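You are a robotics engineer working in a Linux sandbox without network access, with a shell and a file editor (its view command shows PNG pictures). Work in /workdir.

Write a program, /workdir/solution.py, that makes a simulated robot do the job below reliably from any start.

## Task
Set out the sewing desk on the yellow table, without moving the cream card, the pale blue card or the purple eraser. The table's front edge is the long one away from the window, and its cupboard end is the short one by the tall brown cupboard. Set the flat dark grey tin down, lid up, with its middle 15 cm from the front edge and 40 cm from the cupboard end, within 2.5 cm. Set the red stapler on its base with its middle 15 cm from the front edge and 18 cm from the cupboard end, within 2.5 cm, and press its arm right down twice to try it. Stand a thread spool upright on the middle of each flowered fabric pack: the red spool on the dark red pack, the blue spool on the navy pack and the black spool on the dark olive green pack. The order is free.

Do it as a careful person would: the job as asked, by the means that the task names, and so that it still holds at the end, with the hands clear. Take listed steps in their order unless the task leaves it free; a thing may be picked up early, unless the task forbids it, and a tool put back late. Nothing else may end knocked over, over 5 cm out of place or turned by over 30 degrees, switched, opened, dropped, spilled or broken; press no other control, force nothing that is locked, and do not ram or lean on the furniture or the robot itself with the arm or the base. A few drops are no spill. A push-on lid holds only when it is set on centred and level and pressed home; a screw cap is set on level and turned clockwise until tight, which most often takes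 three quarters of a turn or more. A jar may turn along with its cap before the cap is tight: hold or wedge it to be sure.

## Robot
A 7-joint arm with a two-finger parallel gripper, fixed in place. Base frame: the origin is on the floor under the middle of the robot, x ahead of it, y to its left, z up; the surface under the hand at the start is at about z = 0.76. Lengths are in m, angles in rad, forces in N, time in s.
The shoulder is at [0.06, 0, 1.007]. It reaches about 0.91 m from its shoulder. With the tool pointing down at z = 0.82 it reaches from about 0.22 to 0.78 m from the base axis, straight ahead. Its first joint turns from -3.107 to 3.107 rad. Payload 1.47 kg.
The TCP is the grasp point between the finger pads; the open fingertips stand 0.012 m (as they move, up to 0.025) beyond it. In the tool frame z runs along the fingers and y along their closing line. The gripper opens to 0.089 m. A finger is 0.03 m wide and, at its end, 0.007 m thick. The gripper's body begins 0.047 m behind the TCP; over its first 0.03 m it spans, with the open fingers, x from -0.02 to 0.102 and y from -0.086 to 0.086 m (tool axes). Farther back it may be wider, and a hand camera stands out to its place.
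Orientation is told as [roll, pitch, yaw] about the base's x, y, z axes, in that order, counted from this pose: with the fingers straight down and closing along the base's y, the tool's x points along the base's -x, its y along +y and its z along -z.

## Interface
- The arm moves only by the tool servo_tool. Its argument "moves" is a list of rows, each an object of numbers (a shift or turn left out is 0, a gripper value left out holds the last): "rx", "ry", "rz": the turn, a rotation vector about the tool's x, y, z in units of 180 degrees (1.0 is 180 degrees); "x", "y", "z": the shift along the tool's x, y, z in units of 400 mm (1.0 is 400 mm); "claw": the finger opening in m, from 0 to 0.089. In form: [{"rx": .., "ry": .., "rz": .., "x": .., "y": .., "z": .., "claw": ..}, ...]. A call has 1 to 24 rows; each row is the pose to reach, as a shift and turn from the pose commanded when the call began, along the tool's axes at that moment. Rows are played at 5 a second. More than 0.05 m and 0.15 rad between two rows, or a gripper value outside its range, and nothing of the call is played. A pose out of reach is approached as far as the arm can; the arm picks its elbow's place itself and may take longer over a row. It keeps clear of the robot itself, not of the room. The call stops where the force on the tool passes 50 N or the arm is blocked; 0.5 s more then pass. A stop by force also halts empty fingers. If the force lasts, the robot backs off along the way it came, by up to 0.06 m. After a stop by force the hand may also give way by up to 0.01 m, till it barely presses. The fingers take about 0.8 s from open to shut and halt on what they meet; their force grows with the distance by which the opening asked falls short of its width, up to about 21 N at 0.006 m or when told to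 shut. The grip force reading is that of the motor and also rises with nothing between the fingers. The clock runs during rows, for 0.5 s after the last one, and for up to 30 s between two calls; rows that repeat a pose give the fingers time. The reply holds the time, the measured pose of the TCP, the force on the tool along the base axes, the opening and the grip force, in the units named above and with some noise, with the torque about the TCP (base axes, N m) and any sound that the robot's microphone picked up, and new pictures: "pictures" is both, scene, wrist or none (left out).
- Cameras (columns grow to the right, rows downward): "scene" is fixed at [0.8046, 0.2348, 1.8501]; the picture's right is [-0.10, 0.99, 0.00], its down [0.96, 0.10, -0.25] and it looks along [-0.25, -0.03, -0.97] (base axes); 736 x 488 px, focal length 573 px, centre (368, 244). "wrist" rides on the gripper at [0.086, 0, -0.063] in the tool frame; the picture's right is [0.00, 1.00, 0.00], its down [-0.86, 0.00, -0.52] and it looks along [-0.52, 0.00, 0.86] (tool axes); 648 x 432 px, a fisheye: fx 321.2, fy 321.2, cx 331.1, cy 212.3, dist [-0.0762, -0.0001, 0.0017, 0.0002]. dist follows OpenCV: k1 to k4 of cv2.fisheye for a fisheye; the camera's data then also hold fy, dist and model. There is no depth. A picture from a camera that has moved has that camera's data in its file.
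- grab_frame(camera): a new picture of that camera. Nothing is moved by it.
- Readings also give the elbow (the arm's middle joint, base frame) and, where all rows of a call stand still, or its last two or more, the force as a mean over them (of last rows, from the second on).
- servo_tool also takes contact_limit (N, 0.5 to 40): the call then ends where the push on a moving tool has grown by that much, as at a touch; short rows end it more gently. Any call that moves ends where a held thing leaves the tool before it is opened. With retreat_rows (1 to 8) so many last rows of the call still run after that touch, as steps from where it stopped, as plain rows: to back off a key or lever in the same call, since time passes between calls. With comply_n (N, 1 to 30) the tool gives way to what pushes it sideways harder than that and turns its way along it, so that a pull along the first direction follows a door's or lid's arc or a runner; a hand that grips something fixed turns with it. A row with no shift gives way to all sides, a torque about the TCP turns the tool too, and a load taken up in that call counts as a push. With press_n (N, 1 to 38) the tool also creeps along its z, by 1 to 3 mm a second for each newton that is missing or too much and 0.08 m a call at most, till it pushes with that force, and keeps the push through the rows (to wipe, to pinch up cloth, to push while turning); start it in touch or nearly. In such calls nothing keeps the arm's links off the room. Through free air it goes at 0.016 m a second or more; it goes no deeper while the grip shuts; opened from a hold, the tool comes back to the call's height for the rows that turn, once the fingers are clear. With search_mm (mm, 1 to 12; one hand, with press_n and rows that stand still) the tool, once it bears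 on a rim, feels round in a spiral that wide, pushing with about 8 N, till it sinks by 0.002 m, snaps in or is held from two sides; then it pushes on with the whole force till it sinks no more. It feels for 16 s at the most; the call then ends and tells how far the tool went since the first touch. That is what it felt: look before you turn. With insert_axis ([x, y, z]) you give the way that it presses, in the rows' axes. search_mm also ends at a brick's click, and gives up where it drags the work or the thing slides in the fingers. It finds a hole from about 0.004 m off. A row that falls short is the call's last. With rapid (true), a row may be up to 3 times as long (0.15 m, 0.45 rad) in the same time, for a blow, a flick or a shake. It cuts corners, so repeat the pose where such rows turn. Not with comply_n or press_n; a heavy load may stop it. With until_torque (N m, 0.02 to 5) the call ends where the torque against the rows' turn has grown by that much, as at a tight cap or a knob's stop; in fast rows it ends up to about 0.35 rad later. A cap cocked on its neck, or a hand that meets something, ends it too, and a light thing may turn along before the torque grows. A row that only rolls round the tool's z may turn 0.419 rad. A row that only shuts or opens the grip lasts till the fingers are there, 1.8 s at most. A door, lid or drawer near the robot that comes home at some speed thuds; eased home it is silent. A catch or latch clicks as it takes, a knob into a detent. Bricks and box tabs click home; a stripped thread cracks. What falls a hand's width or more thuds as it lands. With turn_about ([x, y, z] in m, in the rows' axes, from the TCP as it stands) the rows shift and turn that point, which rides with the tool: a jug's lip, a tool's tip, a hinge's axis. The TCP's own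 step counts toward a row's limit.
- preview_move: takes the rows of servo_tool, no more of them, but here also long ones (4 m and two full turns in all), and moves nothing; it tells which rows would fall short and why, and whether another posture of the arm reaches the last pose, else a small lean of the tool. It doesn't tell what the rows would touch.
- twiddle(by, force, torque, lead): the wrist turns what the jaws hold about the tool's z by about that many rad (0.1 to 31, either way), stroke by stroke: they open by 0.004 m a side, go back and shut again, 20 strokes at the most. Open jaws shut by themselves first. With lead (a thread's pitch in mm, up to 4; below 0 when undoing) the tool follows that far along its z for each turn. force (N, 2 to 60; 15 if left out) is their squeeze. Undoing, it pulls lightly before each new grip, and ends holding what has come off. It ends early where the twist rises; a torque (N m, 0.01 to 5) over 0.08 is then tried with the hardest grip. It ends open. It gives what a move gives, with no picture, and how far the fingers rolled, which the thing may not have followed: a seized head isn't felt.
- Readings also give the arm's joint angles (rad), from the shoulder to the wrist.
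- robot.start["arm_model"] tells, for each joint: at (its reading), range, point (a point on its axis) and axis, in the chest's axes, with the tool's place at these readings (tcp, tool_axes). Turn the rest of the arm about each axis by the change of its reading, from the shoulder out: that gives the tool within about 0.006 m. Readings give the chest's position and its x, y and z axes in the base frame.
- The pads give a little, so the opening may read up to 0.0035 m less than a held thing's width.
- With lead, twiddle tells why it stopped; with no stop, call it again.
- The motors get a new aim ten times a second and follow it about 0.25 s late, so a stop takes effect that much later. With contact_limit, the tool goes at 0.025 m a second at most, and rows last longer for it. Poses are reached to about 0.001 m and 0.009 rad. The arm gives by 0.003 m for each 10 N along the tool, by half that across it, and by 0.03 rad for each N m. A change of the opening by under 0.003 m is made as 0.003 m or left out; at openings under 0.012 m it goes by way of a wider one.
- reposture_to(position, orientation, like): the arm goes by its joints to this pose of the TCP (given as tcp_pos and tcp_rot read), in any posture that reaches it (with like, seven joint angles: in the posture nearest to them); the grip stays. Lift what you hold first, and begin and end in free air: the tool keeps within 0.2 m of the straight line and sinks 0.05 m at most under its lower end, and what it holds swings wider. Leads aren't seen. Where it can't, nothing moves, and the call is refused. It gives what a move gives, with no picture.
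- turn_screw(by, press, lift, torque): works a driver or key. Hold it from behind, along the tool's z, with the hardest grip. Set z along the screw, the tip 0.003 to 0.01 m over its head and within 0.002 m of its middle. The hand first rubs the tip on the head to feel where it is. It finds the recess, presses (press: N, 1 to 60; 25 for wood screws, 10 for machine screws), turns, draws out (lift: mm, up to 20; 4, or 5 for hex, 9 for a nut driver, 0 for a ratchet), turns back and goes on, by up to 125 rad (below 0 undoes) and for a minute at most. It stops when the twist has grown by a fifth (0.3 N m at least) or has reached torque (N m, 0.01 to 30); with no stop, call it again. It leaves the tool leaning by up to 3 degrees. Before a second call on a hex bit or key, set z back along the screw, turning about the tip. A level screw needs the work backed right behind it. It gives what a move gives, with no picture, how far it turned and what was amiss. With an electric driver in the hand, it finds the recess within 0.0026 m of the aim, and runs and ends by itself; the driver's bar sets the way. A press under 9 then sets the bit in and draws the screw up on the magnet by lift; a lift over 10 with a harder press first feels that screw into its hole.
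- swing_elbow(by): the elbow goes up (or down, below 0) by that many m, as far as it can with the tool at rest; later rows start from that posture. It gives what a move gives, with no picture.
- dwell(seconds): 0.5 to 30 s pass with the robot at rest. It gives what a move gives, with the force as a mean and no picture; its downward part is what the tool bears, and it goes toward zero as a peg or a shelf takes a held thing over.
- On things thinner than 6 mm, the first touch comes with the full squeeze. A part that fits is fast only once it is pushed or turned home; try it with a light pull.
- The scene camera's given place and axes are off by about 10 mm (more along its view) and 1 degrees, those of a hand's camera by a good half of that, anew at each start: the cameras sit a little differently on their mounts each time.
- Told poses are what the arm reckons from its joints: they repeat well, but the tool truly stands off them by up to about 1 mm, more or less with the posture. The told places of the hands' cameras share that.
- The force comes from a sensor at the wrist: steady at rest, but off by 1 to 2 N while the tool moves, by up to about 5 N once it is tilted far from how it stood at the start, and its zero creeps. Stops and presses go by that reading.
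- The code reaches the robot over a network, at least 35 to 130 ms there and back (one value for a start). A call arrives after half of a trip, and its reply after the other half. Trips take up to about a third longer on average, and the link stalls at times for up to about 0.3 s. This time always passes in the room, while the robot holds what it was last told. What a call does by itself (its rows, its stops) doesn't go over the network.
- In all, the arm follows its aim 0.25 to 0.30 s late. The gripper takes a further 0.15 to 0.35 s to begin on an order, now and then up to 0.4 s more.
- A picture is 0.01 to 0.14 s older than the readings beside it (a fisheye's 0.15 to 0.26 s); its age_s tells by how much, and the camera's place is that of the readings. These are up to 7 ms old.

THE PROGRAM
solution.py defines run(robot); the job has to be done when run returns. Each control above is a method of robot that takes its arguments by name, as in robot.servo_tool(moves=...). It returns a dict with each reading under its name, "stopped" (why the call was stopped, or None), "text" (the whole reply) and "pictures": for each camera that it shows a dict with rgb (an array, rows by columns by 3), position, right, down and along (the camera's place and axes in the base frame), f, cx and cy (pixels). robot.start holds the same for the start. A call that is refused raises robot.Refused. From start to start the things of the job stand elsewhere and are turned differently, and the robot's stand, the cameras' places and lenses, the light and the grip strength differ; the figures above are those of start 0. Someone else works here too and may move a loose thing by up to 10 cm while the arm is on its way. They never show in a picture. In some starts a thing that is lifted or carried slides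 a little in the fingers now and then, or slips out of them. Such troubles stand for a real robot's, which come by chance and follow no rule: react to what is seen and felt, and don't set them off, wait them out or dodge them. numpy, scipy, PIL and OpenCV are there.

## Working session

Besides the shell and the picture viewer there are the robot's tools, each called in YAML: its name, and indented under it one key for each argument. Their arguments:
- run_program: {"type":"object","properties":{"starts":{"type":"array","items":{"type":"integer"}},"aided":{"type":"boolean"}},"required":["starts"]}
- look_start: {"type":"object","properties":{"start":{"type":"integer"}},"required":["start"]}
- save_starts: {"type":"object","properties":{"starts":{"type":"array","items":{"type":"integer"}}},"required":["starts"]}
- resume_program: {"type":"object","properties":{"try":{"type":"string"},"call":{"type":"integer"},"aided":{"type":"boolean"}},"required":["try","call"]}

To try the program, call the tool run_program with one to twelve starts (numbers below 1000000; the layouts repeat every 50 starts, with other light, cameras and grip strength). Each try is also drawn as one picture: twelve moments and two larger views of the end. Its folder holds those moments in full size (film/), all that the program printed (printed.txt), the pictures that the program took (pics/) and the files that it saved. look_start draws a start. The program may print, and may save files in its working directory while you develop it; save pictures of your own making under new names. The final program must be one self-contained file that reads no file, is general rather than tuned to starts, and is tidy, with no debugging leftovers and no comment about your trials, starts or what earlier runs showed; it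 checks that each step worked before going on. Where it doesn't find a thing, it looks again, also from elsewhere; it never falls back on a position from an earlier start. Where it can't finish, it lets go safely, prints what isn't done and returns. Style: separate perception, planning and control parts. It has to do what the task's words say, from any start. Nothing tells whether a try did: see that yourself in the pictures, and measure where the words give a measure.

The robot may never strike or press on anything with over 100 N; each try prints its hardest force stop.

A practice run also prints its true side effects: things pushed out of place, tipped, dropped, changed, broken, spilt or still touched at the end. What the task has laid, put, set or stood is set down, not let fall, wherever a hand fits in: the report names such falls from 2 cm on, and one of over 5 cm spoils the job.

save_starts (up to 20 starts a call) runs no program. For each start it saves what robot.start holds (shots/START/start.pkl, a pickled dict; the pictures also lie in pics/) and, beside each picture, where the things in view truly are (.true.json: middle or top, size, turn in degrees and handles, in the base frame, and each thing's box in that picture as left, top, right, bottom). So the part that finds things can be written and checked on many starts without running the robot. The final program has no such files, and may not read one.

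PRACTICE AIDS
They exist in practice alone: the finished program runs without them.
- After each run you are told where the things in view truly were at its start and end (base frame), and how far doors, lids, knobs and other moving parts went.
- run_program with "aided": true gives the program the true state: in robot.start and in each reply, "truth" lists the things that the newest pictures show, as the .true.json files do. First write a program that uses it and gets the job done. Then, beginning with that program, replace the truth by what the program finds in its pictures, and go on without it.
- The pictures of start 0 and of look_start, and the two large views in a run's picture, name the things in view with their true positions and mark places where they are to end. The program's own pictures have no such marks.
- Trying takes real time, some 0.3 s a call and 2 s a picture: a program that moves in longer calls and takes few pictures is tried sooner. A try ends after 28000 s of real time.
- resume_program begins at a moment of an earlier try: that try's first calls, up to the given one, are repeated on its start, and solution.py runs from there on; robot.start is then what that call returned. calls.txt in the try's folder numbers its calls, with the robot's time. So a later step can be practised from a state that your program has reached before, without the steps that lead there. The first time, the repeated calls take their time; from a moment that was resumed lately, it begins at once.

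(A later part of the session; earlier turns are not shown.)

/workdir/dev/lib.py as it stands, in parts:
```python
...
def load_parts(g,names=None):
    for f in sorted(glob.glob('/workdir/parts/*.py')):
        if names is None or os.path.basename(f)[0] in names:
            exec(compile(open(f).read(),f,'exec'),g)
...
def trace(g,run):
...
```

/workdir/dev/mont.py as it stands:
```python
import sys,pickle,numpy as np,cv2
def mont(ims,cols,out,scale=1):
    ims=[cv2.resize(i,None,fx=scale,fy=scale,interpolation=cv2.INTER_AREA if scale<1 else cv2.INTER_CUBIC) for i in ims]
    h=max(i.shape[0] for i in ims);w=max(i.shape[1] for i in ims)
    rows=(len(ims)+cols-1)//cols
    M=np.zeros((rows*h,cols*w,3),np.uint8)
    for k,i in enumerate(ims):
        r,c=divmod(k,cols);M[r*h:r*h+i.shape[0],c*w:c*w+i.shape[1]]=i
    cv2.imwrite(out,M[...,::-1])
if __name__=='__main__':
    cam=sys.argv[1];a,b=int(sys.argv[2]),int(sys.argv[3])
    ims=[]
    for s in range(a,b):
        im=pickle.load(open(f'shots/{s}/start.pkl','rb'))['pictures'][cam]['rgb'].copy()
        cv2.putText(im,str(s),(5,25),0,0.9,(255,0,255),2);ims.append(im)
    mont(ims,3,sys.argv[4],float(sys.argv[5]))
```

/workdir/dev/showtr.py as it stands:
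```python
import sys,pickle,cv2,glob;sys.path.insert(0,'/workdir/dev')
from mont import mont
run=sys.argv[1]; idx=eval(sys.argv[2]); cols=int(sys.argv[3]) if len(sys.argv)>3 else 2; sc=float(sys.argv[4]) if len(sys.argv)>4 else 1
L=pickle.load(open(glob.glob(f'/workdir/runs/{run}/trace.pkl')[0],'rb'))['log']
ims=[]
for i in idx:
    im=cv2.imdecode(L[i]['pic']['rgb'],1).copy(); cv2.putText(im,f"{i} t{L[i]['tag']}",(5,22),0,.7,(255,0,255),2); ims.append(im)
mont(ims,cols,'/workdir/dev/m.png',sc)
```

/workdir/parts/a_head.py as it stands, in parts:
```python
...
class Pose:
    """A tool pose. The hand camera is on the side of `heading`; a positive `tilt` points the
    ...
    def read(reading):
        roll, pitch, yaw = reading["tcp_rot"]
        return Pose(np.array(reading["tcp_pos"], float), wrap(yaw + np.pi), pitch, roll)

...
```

run_program:
  starts: [300,301,302,303,304,305,318,319,320,321,322,323]
  aided: true

```text
start 300: the program ran to its end; ended at 172 s after 95 calls; force stops 0; side effects: none; picture: runs/017_start300/film.png
truly, at the start (base frame, m): button tin middle [0.549, 0.485, 0.771], turned -55.0 degrees; yellow table top [0.45, 0.52, 0.76], turned -90.0 degrees; stapler middle [0.516, 0.131, 0.776], turned -70.0 degrees; stapler arm middle [0.517, 0.13, 0.801], turned to -0.0 degrees (shut 0.0, open 9.0); thread spool middle [0.55, -0.06, 0.781], turned -90.0 degrees; red fabric pack middle [0.775, -0.035, 0.766], turned -72.0 degrees; thread spool middle [0.664, 0.195, 0.781], turned -102.0 degrees; navy fabric pack middle [0.663, 0.032, 0.773], turned -85.0 degrees; thread spool middle [0.648, 0.265, 0.781], turned 0.0 degrees; olive fabric pack middle [0.815, 0.116, 0.766], turned -68.0 degrees; cream gift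 card middle [0.394, 0.358, 0.76], turned 120.0 degrees; blue gift card middle [0.342, 0.539, 0.76], turned 1.0 degrees; eraser middle [0.336, -0.061, 0.766], turned 163.0 degrees; button tin lid middle [0.549, 0.485, 0.788], turned to -0.0 degrees (shut 0.0, open 110.0)
truly, at the end (base frame, m): button tin middle [0.549, 0.485, 0.771], turned -55.0 degrees; yellow table top [0.45, 0.52, 0.76], turned -90.0 degrees; stapler middle [0.516, 0.131, 0.776], turned -70.0 degrees; stapler arm middle [0.517, 0.13, 0.801], turned to -0.0 degrees (shut 0.0, open 9.0); thread spool middle [0.774, -0.035, 0.794], turned -59.0 degrees; red fabric pack middle [0.775, -0.035, 0.766], turned -72.0 degrees; thread spool middle [0.664, 0.195, 0.781], turned -102.0 degrees; navy fabric pack middle [0.663, 0.032, 0.773], turned -85.0 degrees; thread spool middle [0.648, 0.265, 0.781], turned 0.0 degrees; olive fabric pack middle [0.815, 0.116, 0.766], turned -68.0 degrees; cream gift card middle [0.394, 0.358, 0.76], turned 120.0 degrees; blue gift card middle [0.342, 0.539, 0.76], turned 1.0 degrees; eraser middle [0.336, -0.061, 0.766], turned 163.0 degrees; button tin lid middle [0.549, 0.485, 0.788], turned to -0.0 degrees (shut 0.0, open 110.0)
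truly, parts that move: stapler arm turns from 0 (shut) to 9 (open) degrees: -0 at the start, -0 to -0 on the way, -0 at the end; button tin lid turns from 0 (shut) to 110 (open) degrees: -0 at the start, -0 to -0 on the way, -0 at the end
undone []

start 301: the program ran to its end; ended at 170 s after 93 calls; force stops 0; side effects: none; picture: runs/017_start301/film.png
truly, at the start (base frame, m): button tin middle [0.527, 0.475, 0.771], turned -55.0 degrees; yellow table top [0.4, 0.52, 0.76], turned -90.0 degrees; stapler middle [0.378, 0.256, 0.776], turned -70.0 degrees; stapler arm middle [0.379, 0.255, 0.801], turned to -0.0 degrees (shut 0.0, open 9.0); thread spool middle [0.546, -0.093, 0.781], turned -88.0 degrees; red fabric pack middle [0.725, -0.035, 0.766], turned -72.0 degrees; thread spool middle [0.568, 0.247, 0.781], turned 158.0 degrees; navy fabric pack middle [0.613, 0.032, 0.773], turned -85.0 degrees; thread spool middle [0.714, 0.393, 0.781], turned -36.0 degrees; olive fabric pack middle [0.765, 0.116, 0.766], turned -68.0 degrees; cream gift card middle [0.327, 0.535, 0.76], turned -147.0 degrees; blue gift card middle [0.282, 0.683, 0.76], turned -127.0 degrees; eraser middle [0.436, -0.117, 0.766], turned 77.0 degrees; button tin lid middle [0.527, 0.475, 0.788], turned to -0.0 degrees (shut 0.0, open 110.0); pink sewing kit middle [0.727, 0.254, 0.764], turned -90.0 degrees
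truly, at the end (base frame, m): button tin middle [0.527, 0.475, 0.771], turned -55.0 degrees; yellow table top [0.4, 0.52, 0.76], turned -90.0 degrees; stapler middle [0.378, 0.256, 0.776], turned -70.0 degrees; stapler arm middle [0.379, 0.255, 0.801], turned to -0.0 degrees (shut 0.0, open 9.0); thread spool middle [0.546, -0.093, 0.781], turned -88.0 degrees; red fabric pack middle [0.725, -0.035, 0.766], turned -72.0 degrees; thread spool middle [0.612, 0.034, 0.801], turned 119.0 degrees; navy fabric pack middle [0.613, 0.032, 0.773], turned -85.0 degrees; thread spool middle [0.714, 0.393, 0.781], turned -36.0 degrees; olive fabric pack middle [0.765, 0.116, 0.766], turned -68.0 degrees; cream gift card middle [0.327, 0.535, 0.76], turned -147.0 degrees; blue gift card middle [0.282, 0.683, 0.76], turned -127.0 degrees; eraser middle [0.436, -0.117, 0.766], turned 77.0 degrees; button tin lid middle [0.527, 0.475, 0.788], turned to -0.0 degrees (shut 0.0, open 110.0)
truly, parts that move: stapler arm turns from 0 (shut) to 9 (open) degrees: -0 at the start, -0 to -0 on the way, -0 at the end; button tin lid turns from 0 (shut) to 110 (open) degrees: -0 at the start, -0 to -0 on the way, -0 at the end; kitchen scale tare button slides from 0 (shut) to 2 (open) mm: -0 at the start, -0 to -0 on the way, -0 at the end
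undone []

start 302: the program ran to its end; ended at 169 s after 93 calls; force stops 0; side effects: none; picture: runs/017_start302/film.png
truly, at the start (base frame, m): button tin middle [0.457, 0.477, 0.771], turned -55.0 degrees; yellow table top [0.35, 0.52, 0.76], turned -90.0 degrees; stapler middle [0.361, 0.165, 0.776], turned -70.0 degrees; stapler arm middle [0.362, 0.164, 0.801], turned to -0.0 degrees (shut 0.0, open 9.0); thread spool middle [0.486, -0.089, 0.781], turned -2.0 degrees; red fabric pack middle [0.675, -0.035, 0.766], turned -72.0 degrees; thread spool middle [0.505, 0.201, 0.781], turned -162.0 degrees; navy fabric pack middle [0.563, 0.032, 0.773], turned -85.0 degrees; thread spool middle [0.696, 0.395, 0.781], turned 98.0 degrees; olive fabric pack middle [0.715, 0.116, 0.766], turned -68.0 degrees; cream gift card middle [0.254, 0.374, 0.76], turned 126.0 degrees; blue gift card middle [0.24, 0.545, 0.76], turned -13.0 degrees; eraser middle [0.209, 0.027, 0.766], turned 37.0 degrees; colouring kit middle [0.613, -0.184, 0.891], turned -91.0 degrees; dream catcher kit middle [0.559, -0.214, 0.86], turned -90.0 degrees; scratch art kit middle [0.584, -0.218, 0.867], turned -91.0 degrees
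truly, at the end (base frame, m): button tin middle [0.457, 0.477, 0.771], turned -55.0 degrees; yellow table top [0.35, 0.52, 0.76], turned -90.0 degrees; stapler middle [0.361, 0.165, 0.776], turned -70.0 degrees; stapler arm middle [0.362, 0.164, 0.801], turned to -0.0 degrees (shut 0.0, open 9.0); thread spool middle [0.486, -0.089, 0.781], turned -2.0 degrees; red fabric pack middle [0.675, -0.035, 0.766], turned -72.0 degrees; thread spool middle [0.505, 0.201, 0.781], turned -162.0 degrees; navy fabric pack middle [0.563, 0.032, 0.773], turned -85.0 degrees; thread spool middle [0.717, 0.116, 0.794], turned 93.0 degrees; olive fabric pack middle [0.715, 0.116, 0.766], turned -68.0 degrees; cream gift card middle [0.254, 0.374, 0.76], turned 126.0 degrees; blue gift card middle [0.24, 0.545, 0.76], turned -13.0 degrees; eraser middle [0.209, 0.027, 0.766], turned 37.0 degrees; button tin lid middle [0.457, 0.477, 0.788], turned to -0.0 degrees (shut 0.0, open 110.0)
truly, parts that move: stapler arm turns from 0 (shut) to 9 (open) degrees: -0 at the start, -0 to -0 on the way, -0 at the end; button tin lid turns from 0 (shut) to 110 (open) degrees: -0 at the start, -0 to -0 on the way, -0 at the end; kitchen scale tare button slides from 0 (shut) to 2 (open) mm: -0 at the start, -0 to -0 on the way, -0 at the end
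undone []

start 303: the program ran to its end; ended at 329 s after 191 calls; force stops 0; side effects: none; picture: runs/017_start303/film.png
truly, at the start (base frame, m): button tin middle [0.506, 0.392, 0.771], turned -55.0 degrees; yellow table top [0.45, 0.52, 0.76], turned -90.0 degrees; stapler middle [0.409, 0.165, 0.776], turned -70.0 degrees; stapler arm middle [0.41, 0.164, 0.801], turned to -0.0 degrees (shut 0.0, open 9.0); thread spool middle [0.54, -0.023, 0.781], turned 82.0 degrees; red fabric pack middle [0.775, -0.035, 0.766], turned -72.0 degrees; thread spool middle [0.663, 0.265, 0.781], turned 67.0 degrees; navy fabric pack middle [0.663, 0.032, 0.773], turned -85.0 degrees; thread spool middle [0.675, 0.353, 0.781], turned 151.0 degrees; olive fabric pack middle [0.815, 0.116, 0.766], turned -68.0 degrees; cream gift card middle [0.344, 0.322, 0.76], turned 12.0 degrees; blue gift card middle [0.464, 0.531, 0.76], turned 102.0 degrees; eraser middle [0.375, -0.13, 0.766], turned -61.0 degrees; dream catcher kit middle [0.659, -0.214, 0.86], turned -90.0 degrees; colouring kit middle [0.713, -0.184, 0.891], turned -91.0 degrees; scratch art kit middle [0.684, -0.218, 0.867], turned -91.0 degrees
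truly, at the end (base frame, m): button tin middle [0.506, 0.392, 0.771], turned -55.0 degrees; yellow table top [0.45, 0.52, 0.76], turned -90.0 degrees; stapler middle [0.409, 0.165, 0.776], turned -70.0 degrees; stapler arm middle [0.41, 0.164, 0.801], turned to -0.0 degrees (shut 0.0, open 9.0); thread spool middle [0.775, -0.037, 0.794], turned 55.0 degrees; red fabric pack middle [0.775, -0.035, 0.766], turned -72.0 degrees; thread spool middle [0.663, 0.265, 0.781], turned 67.0 degrees; navy fabric pack middle [0.663, 0.032, 0.773], turned -85.0 degrees; thread spool middle [0.675, 0.353, 0.781], turned 151.0 degrees; olive fabric pack middle [0.815, 0.116, 0.766], turned -68.0 degrees; cream gift card middle [0.344, 0.322, 0.76], turned 12.0 degrees; blue gift card middle [0.464, 0.531, 0.76], turned 102.0 degrees; eraser middle [0.375, -0.13, 0.766], turned -61.0 degrees; button tin lid middle [0.506, 0.392, 0.788], turned to -0.0 degrees (shut 0.0, open 110.0)
truly, parts that move: stapler arm turns from 0 (shut) to 9 (open) degrees: -0 at the start, -0 to -0 on the way, -0 at the end; button tin lid turns from 0 (shut) to 110 (open) degrees: -0 at the start, -0 to -0 on the way, -0 at the end
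solution.py:1059: RuntimeWarning: invalid value encountered in sqrt
  elbow = run * out + np.sqrt(0.298 ** 2 - run ** 2) * unit(UP - out[:, 2:] * out)
undone []

start 304: the program ran to its end; ended at 155 s after 91 calls; force stops 0; side effects: none; picture: runs/017_start304/film.png
truly, at the start (base frame, m): button tin middle [0.503, 0.381, 0.771], turned -55.0 degrees; yellow table top [0.4, 0.52, 0.76], turned -90.0 degrees; stapler middle [0.398, 0.094, 0.776], turned -70.0 degrees; stapler arm middle [0.399, 0.093, 0.801], turned to -0.0 degrees (shut 0.0, open 9.0); thread spool middle [0.495, -0.032, 0.781], turned -3.0 degrees; red fabric pack middle [0.725, -0.035, 0.766], turned -72.0 degrees; thread spool middle [0.575, 0.229, 0.781], turned 79.0 degrees; navy fabric pack middle [0.613, 0.032, 0.773], turned -85.0 degrees; thread spool middle [0.751, 0.402, 0.781], turned 141.0 degrees; olive fabric pack middle [0.765, 0.116, 0.766], turned -68.0 degrees; cream gift card middle [0.354, 0.286, 0.76], turned -64.0 degrees; blue gift card middle [0.335, 0.642, 0.76], turned -5.0 degrees; eraser middle [0.439, -0.234, 0.766], turned -27.0 degrees; button tin lid middle [0.503, 0.381, 0.788], turned to -0.0 degrees (shut 0.0, open 110.0); pink sewing kit middle [0.727, 0.254, 0.764], turned -90.0 degrees
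truly, at the end (base frame, m): button tin middle [0.503, 0.381, 0.771], turned -55.0 degrees; yellow table top [0.4, 0.52, 0.76], turned -90.0 degrees; stapler middle [0.398, 0.094, 0.776], turned -70.0 degrees; stapler arm middle [0.399, 0.093, 0.801], turned to -0.0 degrees (shut 0.0, open 9.0); thread spool middle [0.495, -0.032, 0.781], turned -3.0 degrees; red fabric pack middle [0.725, -0.035, 0.766], turned -72.0 degrees; thread spool middle [0.611, 0.035, 0.801], turned 61.0 degrees; navy fabric pack middle [0.613, 0.032, 0.773], turned -85.0 degrees; thread spool middle [0.751, 0.402, 0.781], turned 141.0 degrees; olive fabric pack middle [0.765, 0.116, 0.766], turned -68.0 degrees; cream gift card middle [0.354, 0.286, 0.76], turned -64.0 degrees; blue gift card middle [0.335, 0.642, 0.76], turned -5.0 degrees; eraser middle [0.439, -0.234, 0.766], turned -27.0 degrees; button tin lid middle [0.503, 0.381, 0.788], turned to -0.0 degrees (shut 0.0, open 110.0)
truly, parts that move: stapler arm turns from 0 (shut) to 9 (open) degrees: -0 at the start, -0 to -0 on the way, -0 at the end; button tin lid turns from 0 (shut) to 110 (open) degrees: -0 at the start, -0 to -0 on the way, -0 at the end
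undone []

start 305: the program ran to its end; ended at 563 s after 298 calls; force stops 0; side effects: none; picture: runs/017_start305/film.png
truly, at the start (base frame, m): button tin middle [0.543, 0.534, 0.771], turned -55.0 degrees; yellow table top [0.4, 0.57, 0.76], turned -90.0 degrees; stapler middle [0.39, 0.144, 0.776], turned -70.0 degrees; stapler arm middle [0.391, 0.143, 0.801], turned to -0.0 degrees (shut 0.0, open 9.0); thread spool middle [0.506, -0.064, 0.781], turned -26.0 degrees; red fabric pack middle [0.725, 0.015, 0.766], turned -72.0 degrees; thread spool middle [0.575, 0.3, 0.781], turned 10.0 degrees; navy fabric pack middle [0.613, 0.082, 0.773], turned -85.0 degrees; thread spool middle [0.755, 0.435, 0.781], turned 158.0 degrees; olive fabric pack middle [0.765, 0.166, 0.766], turned -68.0 degrees; cream gift card middle [0.279, 0.367, 0.76], turned -177.0 degrees; blue gift card middle [0.285, 0.489, 0.76], turned 94.0 degrees; eraser middle [0.432, -0.122, 0.766], turned -7.0 degrees; button tin lid middle [0.543, 0.534, 0.788], turned to -0.0 degrees (shut 0.0, open 110.0); pink sewing kit middle [0.727, 0.304, 0.764], turned -90.0 degrees
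truly, at the end (base frame, m): button tin middle [0.543, 0.534, 0.771], turned -55.0 degrees; yellow table top [0.4, 0.57, 0.76], turned -90.0 degrees; stapler middle [0.39, 0.144, 0.776], turned -70.0 degrees; stapler arm middle [0.391, 0.143, 0.801], turned to -0.0 degrees (shut 0.0, open 9.0); thread spool middle [0.506, -0.064, 0.781], turned -26.0 degrees; red fabric pack middle [0.725, 0.015, 0.766], turned -72.0 degrees; thread spool middle [0.575, 0.3, 0.781], turned 10.0 degrees; navy fabric pack middle [0.613, 0.082, 0.773], turned -85.0 degrees; thread spool middle [0.844, 0.441, 0.781], turned 160.0 degrees; olive fabric pack middle [0.765, 0.166, 0.766], turned -68.0 degrees; cream gift card middle [0.279, 0.367, 0.76], turned -177.0 degrees; blue gift card middle [0.285, 0.489, 0.76], turned 94.0 degrees; eraser middle [0.432, -0.122, 0.766], turned -7.0 degrees; button tin lid middle [0.543, 0.534, 0.788], turned to -0.0 degrees (shut 0.0, open 110.0); weighing bowl middle [0.585, 0.68, 0.783], turned -90.0 degrees; bead mug middle [0.72, 0.61, 0.807], turned -90.0 degrees
truly, parts that move: stapler arm turns from 0 (shut) to 9 (open) degrees: -0 at the start, -0 to -0 on the way, -0 at the end; button tin lid turns from 0 (shut) to 110 (open) degrees: -0 at the start, -0 to -0 on the way, -0 at the end; kitchen scale tare button slides from 0 (shut) to 2 (open) mm: -0 at the start, -0 to -0 on the way, -0 at the end
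Looking again: the arm did not get through: the arm fell short
Looking again: the arm did not get through: the arm fell short
Looking again: the arm did not get through: the arm fell short
Looking again: the arm did not get through: the arm fell short
Looking again: the arm did not get through: the arm fell short
undone ['placing the black spool']

start 318: the program ran to its end; ended at 310 s after 167 calls; force stops 0; side effects: none; picture: runs/017_start318/film.png
truly, at the start (base frame, m): button tin middle [0.492, 0.202, 0.771], turned -55.0 degrees; yellow table top [0.4, 0.47, 0.76], turned -90.0 degrees; stapler middle [0.356, 0.06, 0.776], turned -70.0 degrees; stapler arm middle [0.356, 0.059, 0.801], turned to -0.0 degrees (shut 0.0, open 9.0); thread spool middle [0.525, -0.132, 0.781], turned 72.0 degrees; red fabric pack middle [0.725, -0.085, 0.766], turned -72.0 degrees; thread spool middle [0.605, 0.193, 0.781], turned 177.0 degrees; navy fabric pack middle [0.613, -0.018, 0.773], turned -85.0 degrees; thread spool middle [0.724, 0.355, 0.781], turned 4.0 degrees; olive fabric pack middle [0.765, 0.066, 0.766], turned -68.0 degrees; cream gift card middle [0.309, 0.322, 0.76], turned -92.0 degrees; blue gift card middle [0.444, 0.436, 0.76], turned -41.0 degrees; eraser middle [0.441, -0.241, 0.766], turned -71.0 degrees; button tin lid middle [0.492, 0.202, 0.788], turned to -0.0 degrees (shut 0.0, open 110.0)
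truly, at the end (base frame, m): button tin middle [0.492, 0.202, 0.771], turned -55.0 degrees; yellow table top [0.4, 0.47, 0.76], turned -90.0 degrees; stapler middle [0.354, 0.06, 0.776], turned -70.0 degrees; stapler arm middle [0.355, 0.058, 0.801], turned to -0.0 degrees (shut 0.0, open 9.0); thread spool middle [0.725, -0.084, 0.794], turned 47.0 degrees; red fabric pack middle [0.725, -0.085, 0.766], turned -72.0 degrees; thread spool middle [0.605, 0.193, 0.781], turned 177.0 degrees; navy fabric pack middle [0.613, -0.018, 0.773], turned -85.0 degrees; thread spool middle [0.724, 0.355, 0.781], turned 4.0 degrees; olive fabric pack middle [0.765, 0.066, 0.766], turned -68.0 degrees; cream gift card middle [0.309, 0.322, 0.76], turned -92.0 degrees; blue gift card middle [0.444, 0.436, 0.76], turned -41.0 degrees; eraser middle [0.441, -0.241, 0.766], turned -71.0 degrees; button tin lid middle [0.492, 0.202, 0.788], turned to -0.0 degrees (shut 0.0, open 110.0)
truly, parts that move: stapler arm turns from 0 (shut) to 9 (open) degrees: -0 at the start, -0 to 7.1 on the way, -0 at the end; button tin lid turns from 0 (shut) to 110 (open) degrees: -0 at the start, -0 to -0 on the way, -0 at the end
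solution.py:1059: RuntimeWarning: invalid value encountered in sqrt
  elbow = run * out + np.sqrt(0.298 ** 2 - run ** 2) * unit(UP - out[:, 2:] * out)
undone []

start 319: the program ran to its end; ended at 380 s after 214 calls; force stops 0; side effects: none; picture: runs/017_start319/film.png
truly, at the start (base frame, m): button tin middle [0.491, 0.548, 0.771], turned -55.0 degrees; yellow table top [0.45, 0.52, 0.76], turned -90.0 degrees; stapler middle [0.49, 0.07, 0.776], turned -70.0 degrees; stapler arm middle [0.49, 0.069, 0.801], turned to -0.0 degrees (shut 0.0, open 9.0); thread spool middle [0.574, -0.109, 0.781], turned 172.0 degrees; red fabric pack middle [0.775, -0.035, 0.766], turned -72.0 degrees; thread spool middle [0.652, 0.244, 0.781], turned -71.0 degrees; navy fabric pack middle [0.663, 0.032, 0.773], turned -85.0 degrees; thread spool middle [0.68, 0.385, 0.781], turned -56.0 degrees; olive fabric pack middle [0.815, 0.116, 0.766], turned -68.0 degrees; cream gift card middle [0.396, 0.309, 0.76], turned 60.0 degrees; blue gift card middle [0.335, 0.488, 0.76], turned -120.0 degrees; eraser middle [0.346, -0.213, 0.766], turned 114.0 degrees; dream catcher kit middle [0.659, -0.214, 0.86], turned -90.0 degrees; scratch art kit middle [0.684, -0.218, 0.867], turned -91.0 degrees; colouring kit middle [0.713, -0.184, 0.891], turned -91.0 degrees
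truly, at the end (base frame, m): button tin middle [0.491, 0.548, 0.771], turned -55.0 degrees; yellow table top [0.45, 0.52, 0.76], turned -90.0 degrees; stapler middle [0.49, 0.07, 0.776], turned -70.0 degrees; stapler arm middle [0.49, 0.069, 0.801], turned to -0.0 degrees (shut 0.0, open 9.0); thread spool middle [0.574, -0.109, 0.781], turned 172.0 degrees; red fabric pack middle [0.775, -0.035, 0.766], turned -72.0 degrees; thread spool middle [0.662, 0.034, 0.801], turned -160.0 degrees; navy fabric pack middle [0.663, 0.032, 0.773], turned -85.0 degrees; thread spool middle [0.68, 0.385, 0.781], turned -56.0 degrees; olive fabric pack middle [0.815, 0.116, 0.766], turned -68.0 degrees; cream gift card middle [0.396, 0.309, 0.76], turned 60.0 degrees; blue gift card middle [0.335, 0.488, 0.76], turned -120.0 degrees; eraser middle [0.346, -0.213, 0.766], turned 114.0 degrees
truly, parts that move: stapler arm turns from 0 (shut) to 9 (open) degrees: -0 at the start, -0 to -0 on the way, -0 at the end; button tin lid turns from 0 (shut) to 110 (open) degrees: -0 at the start, -0 to -0 on the way, -0 at the end
Looking again: it found no way there; nothing moved
Looking again: the blue spool is not where it should be
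undone []

start 320: the program ran to its end; ended at 300 s after 164 calls; force stops 0; side effects: none; picture: runs/017_start320/film.png
truly, at the start (base frame, m): button tin middle [0.499, 0.358, 0.771], turned -55.0 degrees; yellow table top [0.4, 0.47, 0.76], turned -90.0 degrees; stapler middle [0.519, 0.194, 0.776], turned -70.0 degrees; stapler arm middle [0.52, 0.193, 0.801], turned to -0.0 degrees (shut 0.0, open 9.0); thread spool middle [0.54, -0.148, 0.781], turned 4.0 degrees; red fabric pack middle [0.725, -0.085, 0.766], turned -72.0 degrees; thread spool middle [0.618, 0.166, 0.781], turned 0.0 degrees; navy fabric pack middle [0.613, -0.018, 0.773], turned -85.0 degrees; thread spool middle [0.709, 0.344, 0.781], turned -23.0 degrees; olive fabric pack middle [0.765, 0.066, 0.766], turned -68.0 degrees; cream gift card middle [0.296, 0.163, 0.76], turned 15.0 degrees; blue gift card middle [0.328, 0.413, 0.76], turned 161.0 degrees; eraser middle [0.363, -0.309, 0.766], turned -19.0 degrees; button tin lid middle [0.499, 0.358, 0.788], turned to -0.0 degrees (shut 0.0, open 110.0)
truly, at the end (base frame, m): button tin middle [0.499, 0.358, 0.771], turned -55.0 degrees; yellow table top [0.4, 0.47, 0.76], turned -90.0 degrees; stapler middle [0.519, 0.194, 0.776], turned -70.0 degrees; stapler arm middle [0.52, 0.193, 0.801], turned to -0.0 degrees (shut 0.0, open 9.0); thread spool middle [0.54, -0.148, 0.781], turned 4.0 degrees; red fabric pack middle [0.725, -0.085, 0.766], turned -72.0 degrees; thread spool middle [0.618, 0.166, 0.781], turned 0.0 degrees; navy fabric pack middle [0.613, -0.018, 0.773], turned -85.0 degrees; thread spool middle [0.767, 0.065, 0.794], turned 21.0 degrees; olive fabric pack middle [0.765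, 0.066, 0.766], turned -68.0 degrees; cream gift card middle [0.296, 0.163, 0.76], turned 15.0 degrees; blue gift card middle [0.328, 0.413, 0.76], turned 161.0 degrees; eraser middle [0.363, -0.309, 0.766], turned -19.0 degrees; button tin lid middle [0.499, 0.358, 0.788], turned to -0.0 degrees (shut 0.0, open 110.0)
truly, parts that move: stapler arm turns from 0 (shut) to 9 (open) degrees: -0 at the start, -0 to -0 on the way, -0 at the end; button tin lid turns from 0 (shut) to 110 (open) degrees: -0 at the start, -0 to -0 on the way, -0 at the end
solution.py:1059: RuntimeWarning: invalid value encountered in sqrt
  elbow = run * out + np.sqrt(0.298 ** 2 - run ** 2) * unit(UP - out[:, 2:] * out)
undone []

start 321: the program ran to its end; ended at 174 s after 96 calls; force stops 0; side effects: spool tipped; picture: runs/017_start321/film.png
truly, at the start (base frame, m): button tin middle [0.29, 0.186, 0.771], turned -55.0 degrees; yellow table top [0.35, 0.27, 0.76], turned -90.0 degrees; stapler middle [0.305, -0.184, 0.776], turned -70.0 degrees; stapler arm middle [0.305, -0.185, 0.801], turned to -0.0 degrees (shut 0.0, open 9.0); thread spool middle [0.486, -0.387, 0.781], turned -129.0 degrees; red fabric pack middle [0.675, -0.285, 0.766], turned -72.0 degrees; thread spool middle [0.528, -0.011, 0.781], turned -114.0 degrees; navy fabric pack middle [0.563, -0.218, 0.773], turned -85.0 degrees; thread spool middle [0.786, 0.106, 0.781], turned -94.0 degrees; olive fabric pack middle [0.715, -0.134, 0.766], turned -68.0 degrees; cream gift card middle [0.281, 0.042, 0.76], turned 52.0 degrees; blue gift card middle [0.275, 0.421, 0.76], turned 9.0 degrees; eraser middle [0.347, -0.463, 0.766], turned 153.0 degrees; colouring kit middle [0.613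, -0.434, 0.891], turned -91.0 degrees; dream catcher kit middle [0.559, -0.464, 0.86], turned -90.0 degrees; scratch art kit middle [0.583, -0.468, 0.867], turned -91.0 degrees
truly, at the end (base frame, m): button tin middle [0.29, 0.186, 0.771], turned -55.0 degrees; yellow table top [0.35, 0.27, 0.76], turned -90.0 degrees; stapler middle [0.305, -0.184, 0.776], turned -70.0 degrees; stapler arm middle [0.305, -0.185, 0.801], turned to -0.0 degrees (shut 0.0, open 9.0); thread spool middle [0.731, -0.343, 0.774], turned -161.0 degrees; red fabric pack middle [0.674, -0.282, 0.765]; thread spool middle [0.528, -0.011, 0.781], turned -114.0 degrees; navy fabric pack middle [0.563, -0.218, 0.772], turned -85.0 degrees; thread spool middle [0.786, 0.106, 0.781], turned -94.0 degrees; olive fabric pack middle [0.715, -0.134, 0.766], turned -68.0 degrees; cream gift card middle [0.281, 0.042, 0.76], turned 52.0 degrees; blue gift card middle [0.275, 0.421, 0.76], turned 9.0 degrees; eraser middle [0.347, -0.463, 0.766], turned 153.0 degrees; button tin lid middle [0.29, 0.186, 0.788], turned to -0.0 degrees (shut 0.0, open 110.0); weighing bowl middle [0.535, 0.38, 0.783], turned -90.0 degrees; bead mug middle [0.67, 0.31, 0.807], turned -90.0 degrees
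truly, parts that move: stapler arm turns from 0 (shut) to 9 (open) degrees: -0 at the start, -0 to -0 on the way, -0 at the end; button tin lid turns from 0 (shut) to 110 (open) degrees: -0 at the start, -0 to -0 on the way, -0 at the end
undone ['placing the red spool']

start 322: the program ran to its end; ended at 299 s after 168 calls; force stops 0; side effects: spool tipped; spool is still touched; picture: runs/017_start322/film.png
truly, at the start (base frame, m): button tin middle [0.462, 0.476, 0.771], turned -55.0 degrees; yellow table top [0.35, 0.57, 0.76], turned -90.0 degrees; stapler middle [0.329, 0.203, 0.776], turned -70.0 degrees; stapler arm middle [0.33, 0.202, 0.801], turned to -0.0 degrees (shut 0.0, open 9.0); thread spool middle [0.445, 0.043, 0.781], turned 175.0 degrees; red fabric pack middle [0.675, 0.015, 0.766], turned -72.0 degrees; thread spool middle [0.549, 0.277, 0.781], turned -45.0 degrees; navy fabric pack middle [0.563, 0.082, 0.773], turned -85.0 degrees; thread spool middle [0.741, 0.428, 0.781], turned 12.0 degrees; olive fabric pack middle [0.715, 0.166, 0.766], turned -68.0 degrees; cream gift card middle [0.227, 0.375, 0.76], turned 75.0 degrees; blue gift card middle [0.256, 0.57, 0.76], turned 50.0 degrees; eraser middle [0.375, -0.009, 0.766], turned -172.0 degrees; button tin lid middle [0.462, 0.476, 0.788], turned to -0.0 degrees (shut 0.0, open 110.0)
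truly, at the end (base frame, m): button tin middle [0.462, 0.476, 0.771], turned -55.0 degrees; yellow table top [0.35, 0.57, 0.76], turned -90.0 degrees; stapler middle [0.329, 0.203, 0.776], turned -70.0 degrees; stapler arm middle [0.33, 0.202, 0.801], turned to -0.0 degrees (shut 0.0, open 9.0); thread spool middle [0.445, 0.043, 0.781], turned 175.0 degrees; red fabric pack middle [0.675, 0.015, 0.766], turned -72.0 degrees; thread spool middle [0.356, 0.493, 1.002], turned 9.0 degrees; navy fabric pack middle [0.563, 0.082, 0.773], turned -85.0 degrees; thread spool middle [0.741, 0.428, 0.781], turned 12.0 degrees; olive fabric pack middle [0.715, 0.166, 0.766], turned -68.0 degrees; cream gift card middle [0.227, 0.375, 0.76], turned 75.0 degrees; blue gift card middle [0.256, 0.57, 0.76], turned 50.0 degrees; eraser middle [0.375, -0.009, 0.766], turned -172.0 degrees; button tin lid middle [0.462, 0.476, 0.788], turned to -0.0 degrees (shut 0.0, open 110.0); weighing bowl middle [0.535, 0.68, 0.783], turned -90.0 degrees; bead mug middle [0.67, 0.61, 0.807], turned -90.0 degrees
truly, parts that move: stapler arm turns from 0 (shut) to 9 (open) degrees: -0 at the start, -0 to -0 on the way, -0 at the end; button tin lid turns from 0 (shut) to 110 (open) degrees: -0 at the start, -0 to -0 on the way, -0 at the end; kitchen scale tare button slides from 0 (shut) to 2 (open) mm: -0 at the start, -0 to -0 on the way, -0 at the end
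Looking again: the fingers did not close on it as they should
Looking again: the fingers did not close on it as they should
undone ['placing the blue spool']

start 323: the program ran to its end; ended at 241 s after 138 calls; force stops 0; side effects: none; picture: runs/017_start323/film.png
truly, at the start (base frame, m): button tin middle [0.479, 0.338, 0.771], turned -55.0 degrees; yellow table top [0.4, 0.52, 0.76], turned -90.0 degrees; stapler middle [0.359, 0.06, 0.776], turned -70.0 degrees; stapler arm middle [0.359, 0.059, 0.801], turned to -0.0 degrees (shut 0.0, open 9.0); thread spool middle [0.5, -0.06, 0.781], turned -90.0 degrees; red fabric pack middle [0.725, -0.035, 0.766], turned -72.0 degrees; thread spool middle [0.598, 0.26, 0.781], turned 173.0 degrees; navy fabric pack middle [0.613, 0.032, 0.773], turned -85.0 degrees; thread spool middle [0.773, 0.37, 0.781], turned -122.0 degrees; olive fabric pack middle [0.765, 0.116, 0.766], turned -68.0 degrees; cream gift card middle [0.329, 0.511, 0.76], turned -41.0 degrees; blue gift card middle [0.395, 0.651, 0.76], turned -139.0 degrees; eraser middle [0.447, -0.062, 0.766], turned -102.0 degrees; colouring kit middle [0.663, -0.184, 0.891], turned -91.0 degrees; dream catcher kit middle [0.609, -0.214, 0.86], turned -90.0 degrees; scratch art kit middle [0.634, -0.218, 0.867], turned -91.0 degrees
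truly, at the end (base frame, m): button tin middle [0.479, 0.338, 0.771], turned -55.0 degrees; yellow table top [0.4, 0.52, 0.76], turned -90.0 degrees; stapler middle [0.359, 0.06, 0.776], turned -70.0 degrees; stapler arm middle [0.359, 0.059, 0.801], turned to -0.0 degrees (shut 0.0, open 9.0); thread spool middle [0.5, -0.06, 0.781], turned -90.0 degrees; red fabric pack middle [0.725, -0.035, 0.766], turned -72.0 degrees; thread spool middle [0.598, 0.26, 0.781], turned 173.0 degrees; navy fabric pack middle [0.613, 0.032, 0.773], turned -85.0 degrees; thread spool middle [0.766, 0.116, 0.794], turned -130.0 degrees; olive fabric pack middle [0.765, 0.116, 0.766], turned -68.0 degrees; cream gift card middle [0.329, 0.511, 0.76], turned -41.0 degrees; blue gift card middle [0.395, 0.651, 0.76], turned -139.0 degrees; eraser middle [0.447, -0.062, 0.766], turned -102.0 degrees; button tin lid middle [0.479, 0.338, 0.788], turned to -0.0 degrees (shut 0.0, open 110.0)
truly, parts that move: stapler arm turns from 0 (shut) to 9 (open) degrees: -0 at the start, -0 to -0 on the way, -0 at the end; button tin lid turns from 0 (shut) to 110 (open) degrees: -0 at the start, -0 to -0 on the way, -0 at the end; kitchen scale tare button slides from 0 (shut) to 2 (open) mm: -0 at the start, -0 to -0 on the way, -0 at the end
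Looking again: it found no way there; nothing moved
undone []
```

```bash
cd /workdir && for s in 303 305 318 319 320 321 322 323; do echo == $s; sed -e 's/LOOK pic \([0-9]*\) .*olik:[^ ]* \(navk:[^ ]* \)\?/LOOK \1 /' runs/017_start$s/events.txt | grep -v "sight.*q 0.[5-9]\|closed 0.027\|^real" | cut -c1-150 | head -24; done
```

```text
== 303
[30] LOOK 9 blal:385,693,1 redl:250,317,0 blul:374,606,0
[30] HOOK red spool 1
[30] TRANSFER red spool cost 3.1 reh 1.0 tilt 0.85>0.85 twist -0.2 -0.7 goal off 0
[76]   set_down -0.3 push 3.39
[81] knock cost 30.21115325826308
[97] SURPRISE None holding False width 0.0885
[133] LOOK 24 blal:385,693,1 blul:373,605,1 redlL:517,232,0
[148]   hole False yaw 112 pitch -11 [(90, 23.0)]
[148] TRANSFER red spool cost 16.1 reh 0.0 to flat tilt 0.95>0.76 twist -1.1 -2.1 goal off 334
[185]   set_down 2.1 push 2.29
[200]   hole True yaw 258 pitch 0 [(90, -12.0)]
[200] TRANSFER red spool cost 2.1 reh 0.0 tilt -0.55>1.02 twist -2.1 -1.5 goal off 334
[218]   closed 0.0237
[247]   set_down -5.1 push 2.3
[252] TRANSFER red spool cost 2.3 reh 0.0 tilt 0.85>0.85 twist -1.4 -1.0 goal off 0
[292]   set_down -1.6 push 3.43
[329] LOOK 51 blal:385,693,1 redl:486,303,12 blul:374,606,0
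== 305
[31] LOOK 9 blal:515,725,0 redl:267,226,0 blul:335,590,0
[31] HOOK black spool 1
[31] TRANSFER black spool cost 1.0 reh 0.0 tilt 0.70>0.70 twist 0.0 0.0 goal off 0
[49]   sight black spool pic 9 moved 0.0 q -1.00
[49] hook surprise the black spool is not where it should be
[50] SURPRISE None holding False width 0.0888
[86] LOOK 19 blal:602,731,0 redl:266,226,0 blul:335,590,0
[86] TRANSFER black spool cost 46.9 reh 18.3 tilt 0.85>0.85 twist 0.0 0.0 goal off 0
[109]   closed 0.0281
[110] SURPRISE the arm did not get through: the arm fell short holding True width 0.0281
[113]    call 59 stop: stopped in row 4: the force on the tool changed by as much as was asked; the commanded pos z=0.8131
[150] LOOK 31 blal:603,731,0 redl:267,226,0 blul:336,590,-1
[150] TRANSFER black spool cost 48.9 reh 20.0 tilt 0.85>0.85 twist 0.0 0.0 goal off 0
[173]   closed 0.0281
[174] SURPRISE the arm did not get through: the arm fell short holding True width 0.0281
[177]    call 94 stop: stopped in row 4: the force on the tool changed by as much as was asked; the commanded pos z=0.8134
[249] LOOK 50 blal:603,731,1 redl:267,226,0 blul:335,590,0
[249] TRANSFER black spool cost 49.1 reh 20.2 tilt 0.85>0.85 twist 0.0 0.0 goal off 0
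[278]   closed 0.0281
[279] SURPRISE the arm did not get through: the arm fell short holding True width 0.0281
[282]    call 148 stop: stopped in row 4: the force on the tool changed by as much as was asked; the commanded pos z=0.8148
[353] LOOK 69 blal:603,731,1 redl:267,226,0 blul:335,590,0
[353] TRANSFER black spool cost 48.8 reh 19.9 tilt 0.85>0.85 twist 0.0 0.0 goal off 0
[382]   closed 0.0281
== 318
[30] LOOK 9 redk:485,305,-2 navk:371,371,5 redl:286,258,0 blal:485,746,0 blul:365,583,0
[30] HOOK red spool 0
[30] knock cost 36.41914810969056
[52] SURPRISE None holding False width 0.0888
[88] LOOK 18 blal:485,745,0 redlL:322,253,1 blul:365,584,1
[102]   hole False yaw 173 pitch -8 [(90, 82.0)]
[102] TRANSFER red spool cost 26.4 reh 0.0 ends to flat tilt 0.50>0.50 twist -1.5 0.5 goal off 227
[122]   closed 0.0428
[148]   set_down -0.2 push 0.86
[164]   hole True yaw 102 pitch 0 [(90, -168.0)]
[164] TRANSFER red spool cost 4.6 reh 1.6 tilt -0.55>1.02 twist 2.1 -0.9 goal off 227
[184]   closed 0.0236
[224]   set_down -5.1 push 3.68
[229] TRANSFER red spool cost 2.6 reh 0.0 tilt 1.00>1.00 twist -1.2 -0.9 goal off 0
[272]   set_down -0.5 push 2.46
[310] LOOK 45 blal:484,746,-1 redl:486,307,13 blul:365,584,0
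== 319
[32] LOOK 9 blal:390,727,0 redl:285,232,1 blul:362,585,0
[32] HOOK blue spool 0
[32] knock cost 0.13683338551031407
[55] SURPRISE None holding False width 0.0886
[91] LOOK 18 blal:390,727,0 redl:285,232,0 blulL:384,635,0
[99] SURPRISE it found no way there; nothing moved holding False width 0.0886
[134] LOOK 27 blal:390,727,0 redl:285,232,0 blulL:386,638,2
[149]   sight blue spool pic 27 moved 3.4 q 0.42
[149]   hole False yaw 243 pitch -3 [(90, -26.0)]
[149] TRANSFER blue spool cost 5.1 reh 0.0 to flat tilt 0.20>0.15 twist 0.7 -1.1 goal off 260
[187]   set_down 2.4 push 2.2
[200]   sight blue spool pic 33 moved 2.5 q 0.49
[200]   hole False yaw 507 pitch 0 [(90, -124.0)]
[200] TRANSFER blue spool cost 1.6 reh 0.0 tilt -0.55>1.02 twist -1.0 -1.3 goal off 260
[216]   closed 0.0252
[249]   set_down -7.4 push 1.78
[254] TRANSFER blue spool cost 0.1 reh 0.0 tilt 0.00>0.00 twist 0.3 0.7 goal off 0
[264]   sight blue spool pic 39 moved 0.0 q -1.00
[264] SURPRISE the blue spool is not where it should be holding False width 0.0536
[301] LOOK 49 blal:390,727,0 redl:285,232,1 blul:266,549,0
[301] TRANSFER blue spool cost 0.1 reh 0.0 tilt 0.00>0.00 twist 0.2 0.7 goal off 0
[343]   set_down 0.9 push 2.55
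[380] LOOK 64 blal:390,727,0 redl:285,232,0 blul:373,378,20
== 320
[31] LOOK 9 blal:469,735,0 redl:301,242,0 blul:378,556,0
[31] HOOK black spool 0
[31] knock cost 0.5385019956616668
[55] SURPRISE None holding False width 0.0889
[93] LOOK 18 redl:301,242,0 blalL:483,701,0 blul:378,556,0
[108]   hole True yaw 289 pitch 5 [(90, 21.0)]
[108] TRANSFER black spool cost 7.2 reh 0.0 ends to flat tilt 0.20>0.20 twist -0.1 -0.5 goal off 428
[127]   closed 0.0433
[151]   set_down -0.5 push 1.43
[164]   hole True yaw 275 pitch 0 [(90, 5.0)]
[164] TRANSFER black spool cost 1.9 reh 0.0 tilt -0.55>1.02 twist -2.1 -0.6 goal off 428
[183]   closed 0.0232
[217]   set_down -5.3 push 2.51
[222] TRANSFER black spool cost 0.4 reh 0.1 tilt 0.40>0.40 twist 0.4 0.4 goal off 0
[261]   set_down 2.5 push 2.25
[299] LOOK 45 blal:527,456,13 redl:301,242,0 blul:378,557,0
== 321
[32] LOOK 9 blal:597,696,0 redl:297,203,0 blul:338,579,1
[32] HOOK red spool 1
[32] TRANSFER red spool cost 4.2 reh 0.0 tilt 0.85>0.85 twist 0.7 -0.4 goal off 0
[80]   set_down -0.3 push 2.99
[84] knock cost 17.309424295285673
[102] SURPRISE None holding False width 0.0887
[174] LOOK 31 blal:597,696,1 blul:338,579,1
== 322
[30] LOOK 9 blal:551,718,0 redl:255,333,2 blul:359,566,0
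[30] HOOK blue spool 1
[30] TRANSFER blue spool cost 0.1 reh 0.0 tilt 0.20>0.20 twist -0.2 -0.4 goal off 0
[74]   set_down 1.2 push 1.96
[79] knock cost 1.2334790263514568
[92] SURPRISE None holding False width 0.0888
[128] LOOK 24 blal:551,718,-1 redl:255,333,1 blulL:358,538,0
[141]   sight blue spool pic 24 moved 1.8 q 0.48
[141]   hole True yaw 170 pitch 3 [(90, -100.0)]
[141] TRANSFER blue spool cost 5.2 reh 0.0 to flat tilt -0.10>-0.05 twist -0.6 1.0 goal off 183
[150]   sight blue spool pic 25 moved 2.5 q 0.44
[157] SURPRISE the fingers did not close on it as they should holding True width 0.0171
[159]    call 89 stop: stopped in row 2: the force on the tool changed by as much as was asked; the commanded pos z=0.7906
[196] LOOK 36 blal:551,717,0 redl:255,332,0 blulL:359,531,0
[209]   sight blue spool pic 36 moved 1.3 q 0.46
[209]   hole True yaw 173 pitch -3 [(90, -99.0)]
[209] TRANSFER blue spool cost 5.2 reh 0.0 to flat tilt 0.05>0.00 twist -0.5 1.0 goal off 183
[225] SURPRISE the fingers did not close on it as they should holding True width 0.0165
[227]    call 126 stop: stopped in row 3: the force on the tool changed by as much as was asked; the commanded pos z=0.7895
[299] LOOK 55 redk:485,305,0 navk:372,372,7 blal:551,717,0 redl:255,332,0
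== 323
[31] LOOK 9 redk:486,306,0 navk:372,373,4 blal:533,711,1 redl:260,280,1 blul:358,601,0
[31] HOOK black spool 1
[31] TRANSFER black spool cost 1.0 reh 0.0 tilt 0.55>0.55 twist 0.1 0.1 goal off 0
[68]   set_down 7.7 push 1.03
[72] knock cost 1.1524092058158515
[87] SURPRISE None holding False width 0.0888
[124] LOOK 24 redk:485,307,0 navk:372,373,4 blal:559,493,13 redl:261,280,1 blul:357,601,0
[124] TRANSFER black spool cost 0.6 reh 0.0 tilt 0.40>0.40 twist 0.3 0.4 goal off 0
[132] SURPRISE it found no way there; nothing moved holding False width 0.0888
[167] LOOK 33 redk:485,306,0 navk:373,373,5 blal:559,493,13 redl:261,280,1 blul:358,601,0
[167] TRANSFER black spool cost 0.6 reh 0.0 tilt 0.40>0.40 twist 0.3 0.4 goal off 0
[204]   set_down 3.2 push 2.36
[241] LOOK 48 redk:485,306,0 navk:372,373,5 blal:526,458,14 redl:260,281,0 blul:358,601,0
```

```bash
cd /workdir && export OMP_NUM_THREADS=1 OPENBLAS_NUM_THREADS=1 && python3 dev/showtr.py 017_start322 "[24,25,27,37,39,41]" 3 0.8; cat > dev/t8.py <<'E'
import sys;sys.path.insert(0,'/workdir/dev')
from lib import *
load_parts(globals(),'abcd')
np.set_printoptions(linewidth=200,precision=3,suppress=True)
def show(run,t0,t1):
    L,T,V,TH,looks,calls=trace(globals(),run); print(run)
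    for n,k,m,r in calls:
        if t0<=r['t']<=t1:
            P=Pose.read(r); print(' ',r['t'],n[:5],m,{a:np.round(b,2) for a,b in k.items()},P.point,'tw %.2f tilt %.2f'%(P.twist,P.tilt),r['gripper_width'],r['ft_force'],np.array(r['joint angles']),(r['stopped'] or '')[:40])
    return L
if __name__=='__main__':
    show(sys.argv[1],float(sys.argv[2]),float(sys.argv[3]))
E
python3 dev/t8.py 017_start322 220 234; python3 dev/t8.py 017_start305 100 113;  python3 dev/t8.py 017_start319 94 102; python3 dev/t8.py 017_start323 126 134
```

```text
017_start322
  220.2 servo 5 {} [0.543 0.241 0.835] tw -0.59 tilt 0.05 0.054 [-0.1, -0.2, -0.1] [ 0.419  0.372  0.058  1.97  -0.075  0.763  0.695] 
  222.6 servo 3 {'contact_limit': np.float64(5.0)} [0.545 0.241 0.79 ] tw -0.58 tilt 0.05 0.054 [-0.3, -0.7, -0.1] [ 0.422  0.461  0.051  1.984 -0.087  0.66   0.703] 
  224.8 servo 4 {} [0.545 0.241 0.789] tw -0.58 tilt 0.05 0.0165 [-0.1, -0.4, 0.1] [ 0.422  0.461  0.051  1.986 -0.087  0.66   0.703] 
  226.2 servo 4 {} [0.545 0.241 0.789] tw -0.58 tilt 0.05 0.0165 [0.0, -0.4, 0.0] [ 0.422  0.461  0.051  1.986 -0.087  0.66   0.703] 
  227.3 servo 5 {'contact_limit': np.float64(2.0)} [0.545 0.241 0.789] tw -0.58 tilt 0.05 0.0165 [0.0, -0.4, 0.4] [ 0.422  0.461  0.051  1.986 -0.087  0.66   0.703] stopped in row 3: the force on the tool 
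  229.3 servo 4 {} [0.545 0.241 0.789] tw -0.58 tilt 0.05 0.0411 [-0.1, -0.4, -0.1] [ 0.422  0.461  0.051  1.986 -0.087  0.66   0.703] 
  230.7 servo 4 {} [0.545 0.241 0.789] tw -0.58 tilt 0.05 0.0411 [0.0, -0.7, -0.1] [ 0.422  0.461  0.051  1.986 -0.087  0.66   0.703] 
  233.1 servo 9 {} [0.545 0.241 0.9  ] tw -0.59 tilt 0.05 0.0411 [0.0, 0.2, -0.4] [ 0.412  0.274  0.065  1.901 -0.061  0.929  0.679] 
017_start305
  103.4 servo 19 {} [0.809 0.423 0.831] tw 0.04 tilt 0.85 0.0541 [0.5, -0.6, 2.3] [ 0.483  1.232  0.051  0.904 -0.082  0.155  0.031] 
  105.2 servo 5 {} [0.813 0.423 0.828] tw 0.04 tilt 0.85 0.0541 [0.8, -0.4, 2.6] [ 0.48   1.265  0.056  0.853 -0.08   0.175  0.024] 
  106.6 servo 3 {'contact_limit': np.float64(5.0)} [0.826 0.431 0.814] tw 0.04 tilt 0.85 0.0541 [0.5, -0.8, 2.2] [ 0.494  1.51   0.066  0.435 -0.068  0.346  0.002] 
  108.7 servo 4 {} [0.826 0.43  0.814] tw 0.04 tilt 0.85 0.0281 [0.5, -0.8, 2.2] [ 0.494  1.504  0.066  0.447 -0.07   0.342  0.002] 
  109.9 servo 7 {} [0.826 0.43  0.815] tw 0.04 tilt 0.85 0.0281 [0.4, -0.9, 1.9] [ 0.494  1.496  0.066  0.459 -0.07   0.339  0.003] 
  111.3 servo 4 {} [0.826 0.431 0.815] tw 0.04 tilt 0.85 0.0281 [0.3, -0.8, 2.1] [ 0.494  1.496  0.066  0.459 -0.07   0.339  0.003] 
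  112.7 servo 18 {'contact_limit': np.float64(2.0)} [0.826 0.431 0.813] tw 0.04 tilt 0.85 0.0281 [0.0, 0.0, 3.0] [ 0.501  1.529  0.045  0.403 -0.035  0.358 -0.012] stopped in row 4: the force on the tool 
017_start319
  98.8 servo 5 {} [0.359 0.124 1.14 ] tw -1.53 tilt 0.10 0.0886 [-0.7, 0.3, -0.1] [-0.78  -0.805  0.721  1.976  0.417  1.749  1.075] 
  100.3 servo 4 {} [0.359 0.124 1.14 ] tw -1.53 tilt 0.10 0.0886 [-0.6, 0.3, -0.2] [-0.78  -0.805  0.723  1.974  0.415  1.751  1.075] 
  101.7 servo 4 {} [0.359 0.124 1.14 ] tw -1.53 tilt 0.10 0.0886 [-0.5, 0.2, -0.1] [-0.78  -0.805  0.723  1.974  0.415  1.751  1.075] 
017_start323
  132.1 servo 5 {} [0.353 0.14  1.14 ] tw -1.58 tilt 0.10 0.0888 [0.6, -0.4, 0.0] [-0.84  -0.866  0.75   1.958  0.478  1.796  1.054] 
  133.6 servo 4 {} [0.353 0.14  1.14 ] tw -1.58 tilt 0.10 0.0888 [0.5, -0.3, -0.1] [-0.84  -0.864  0.75   1.958  0.478  1.796  1.054] 
```

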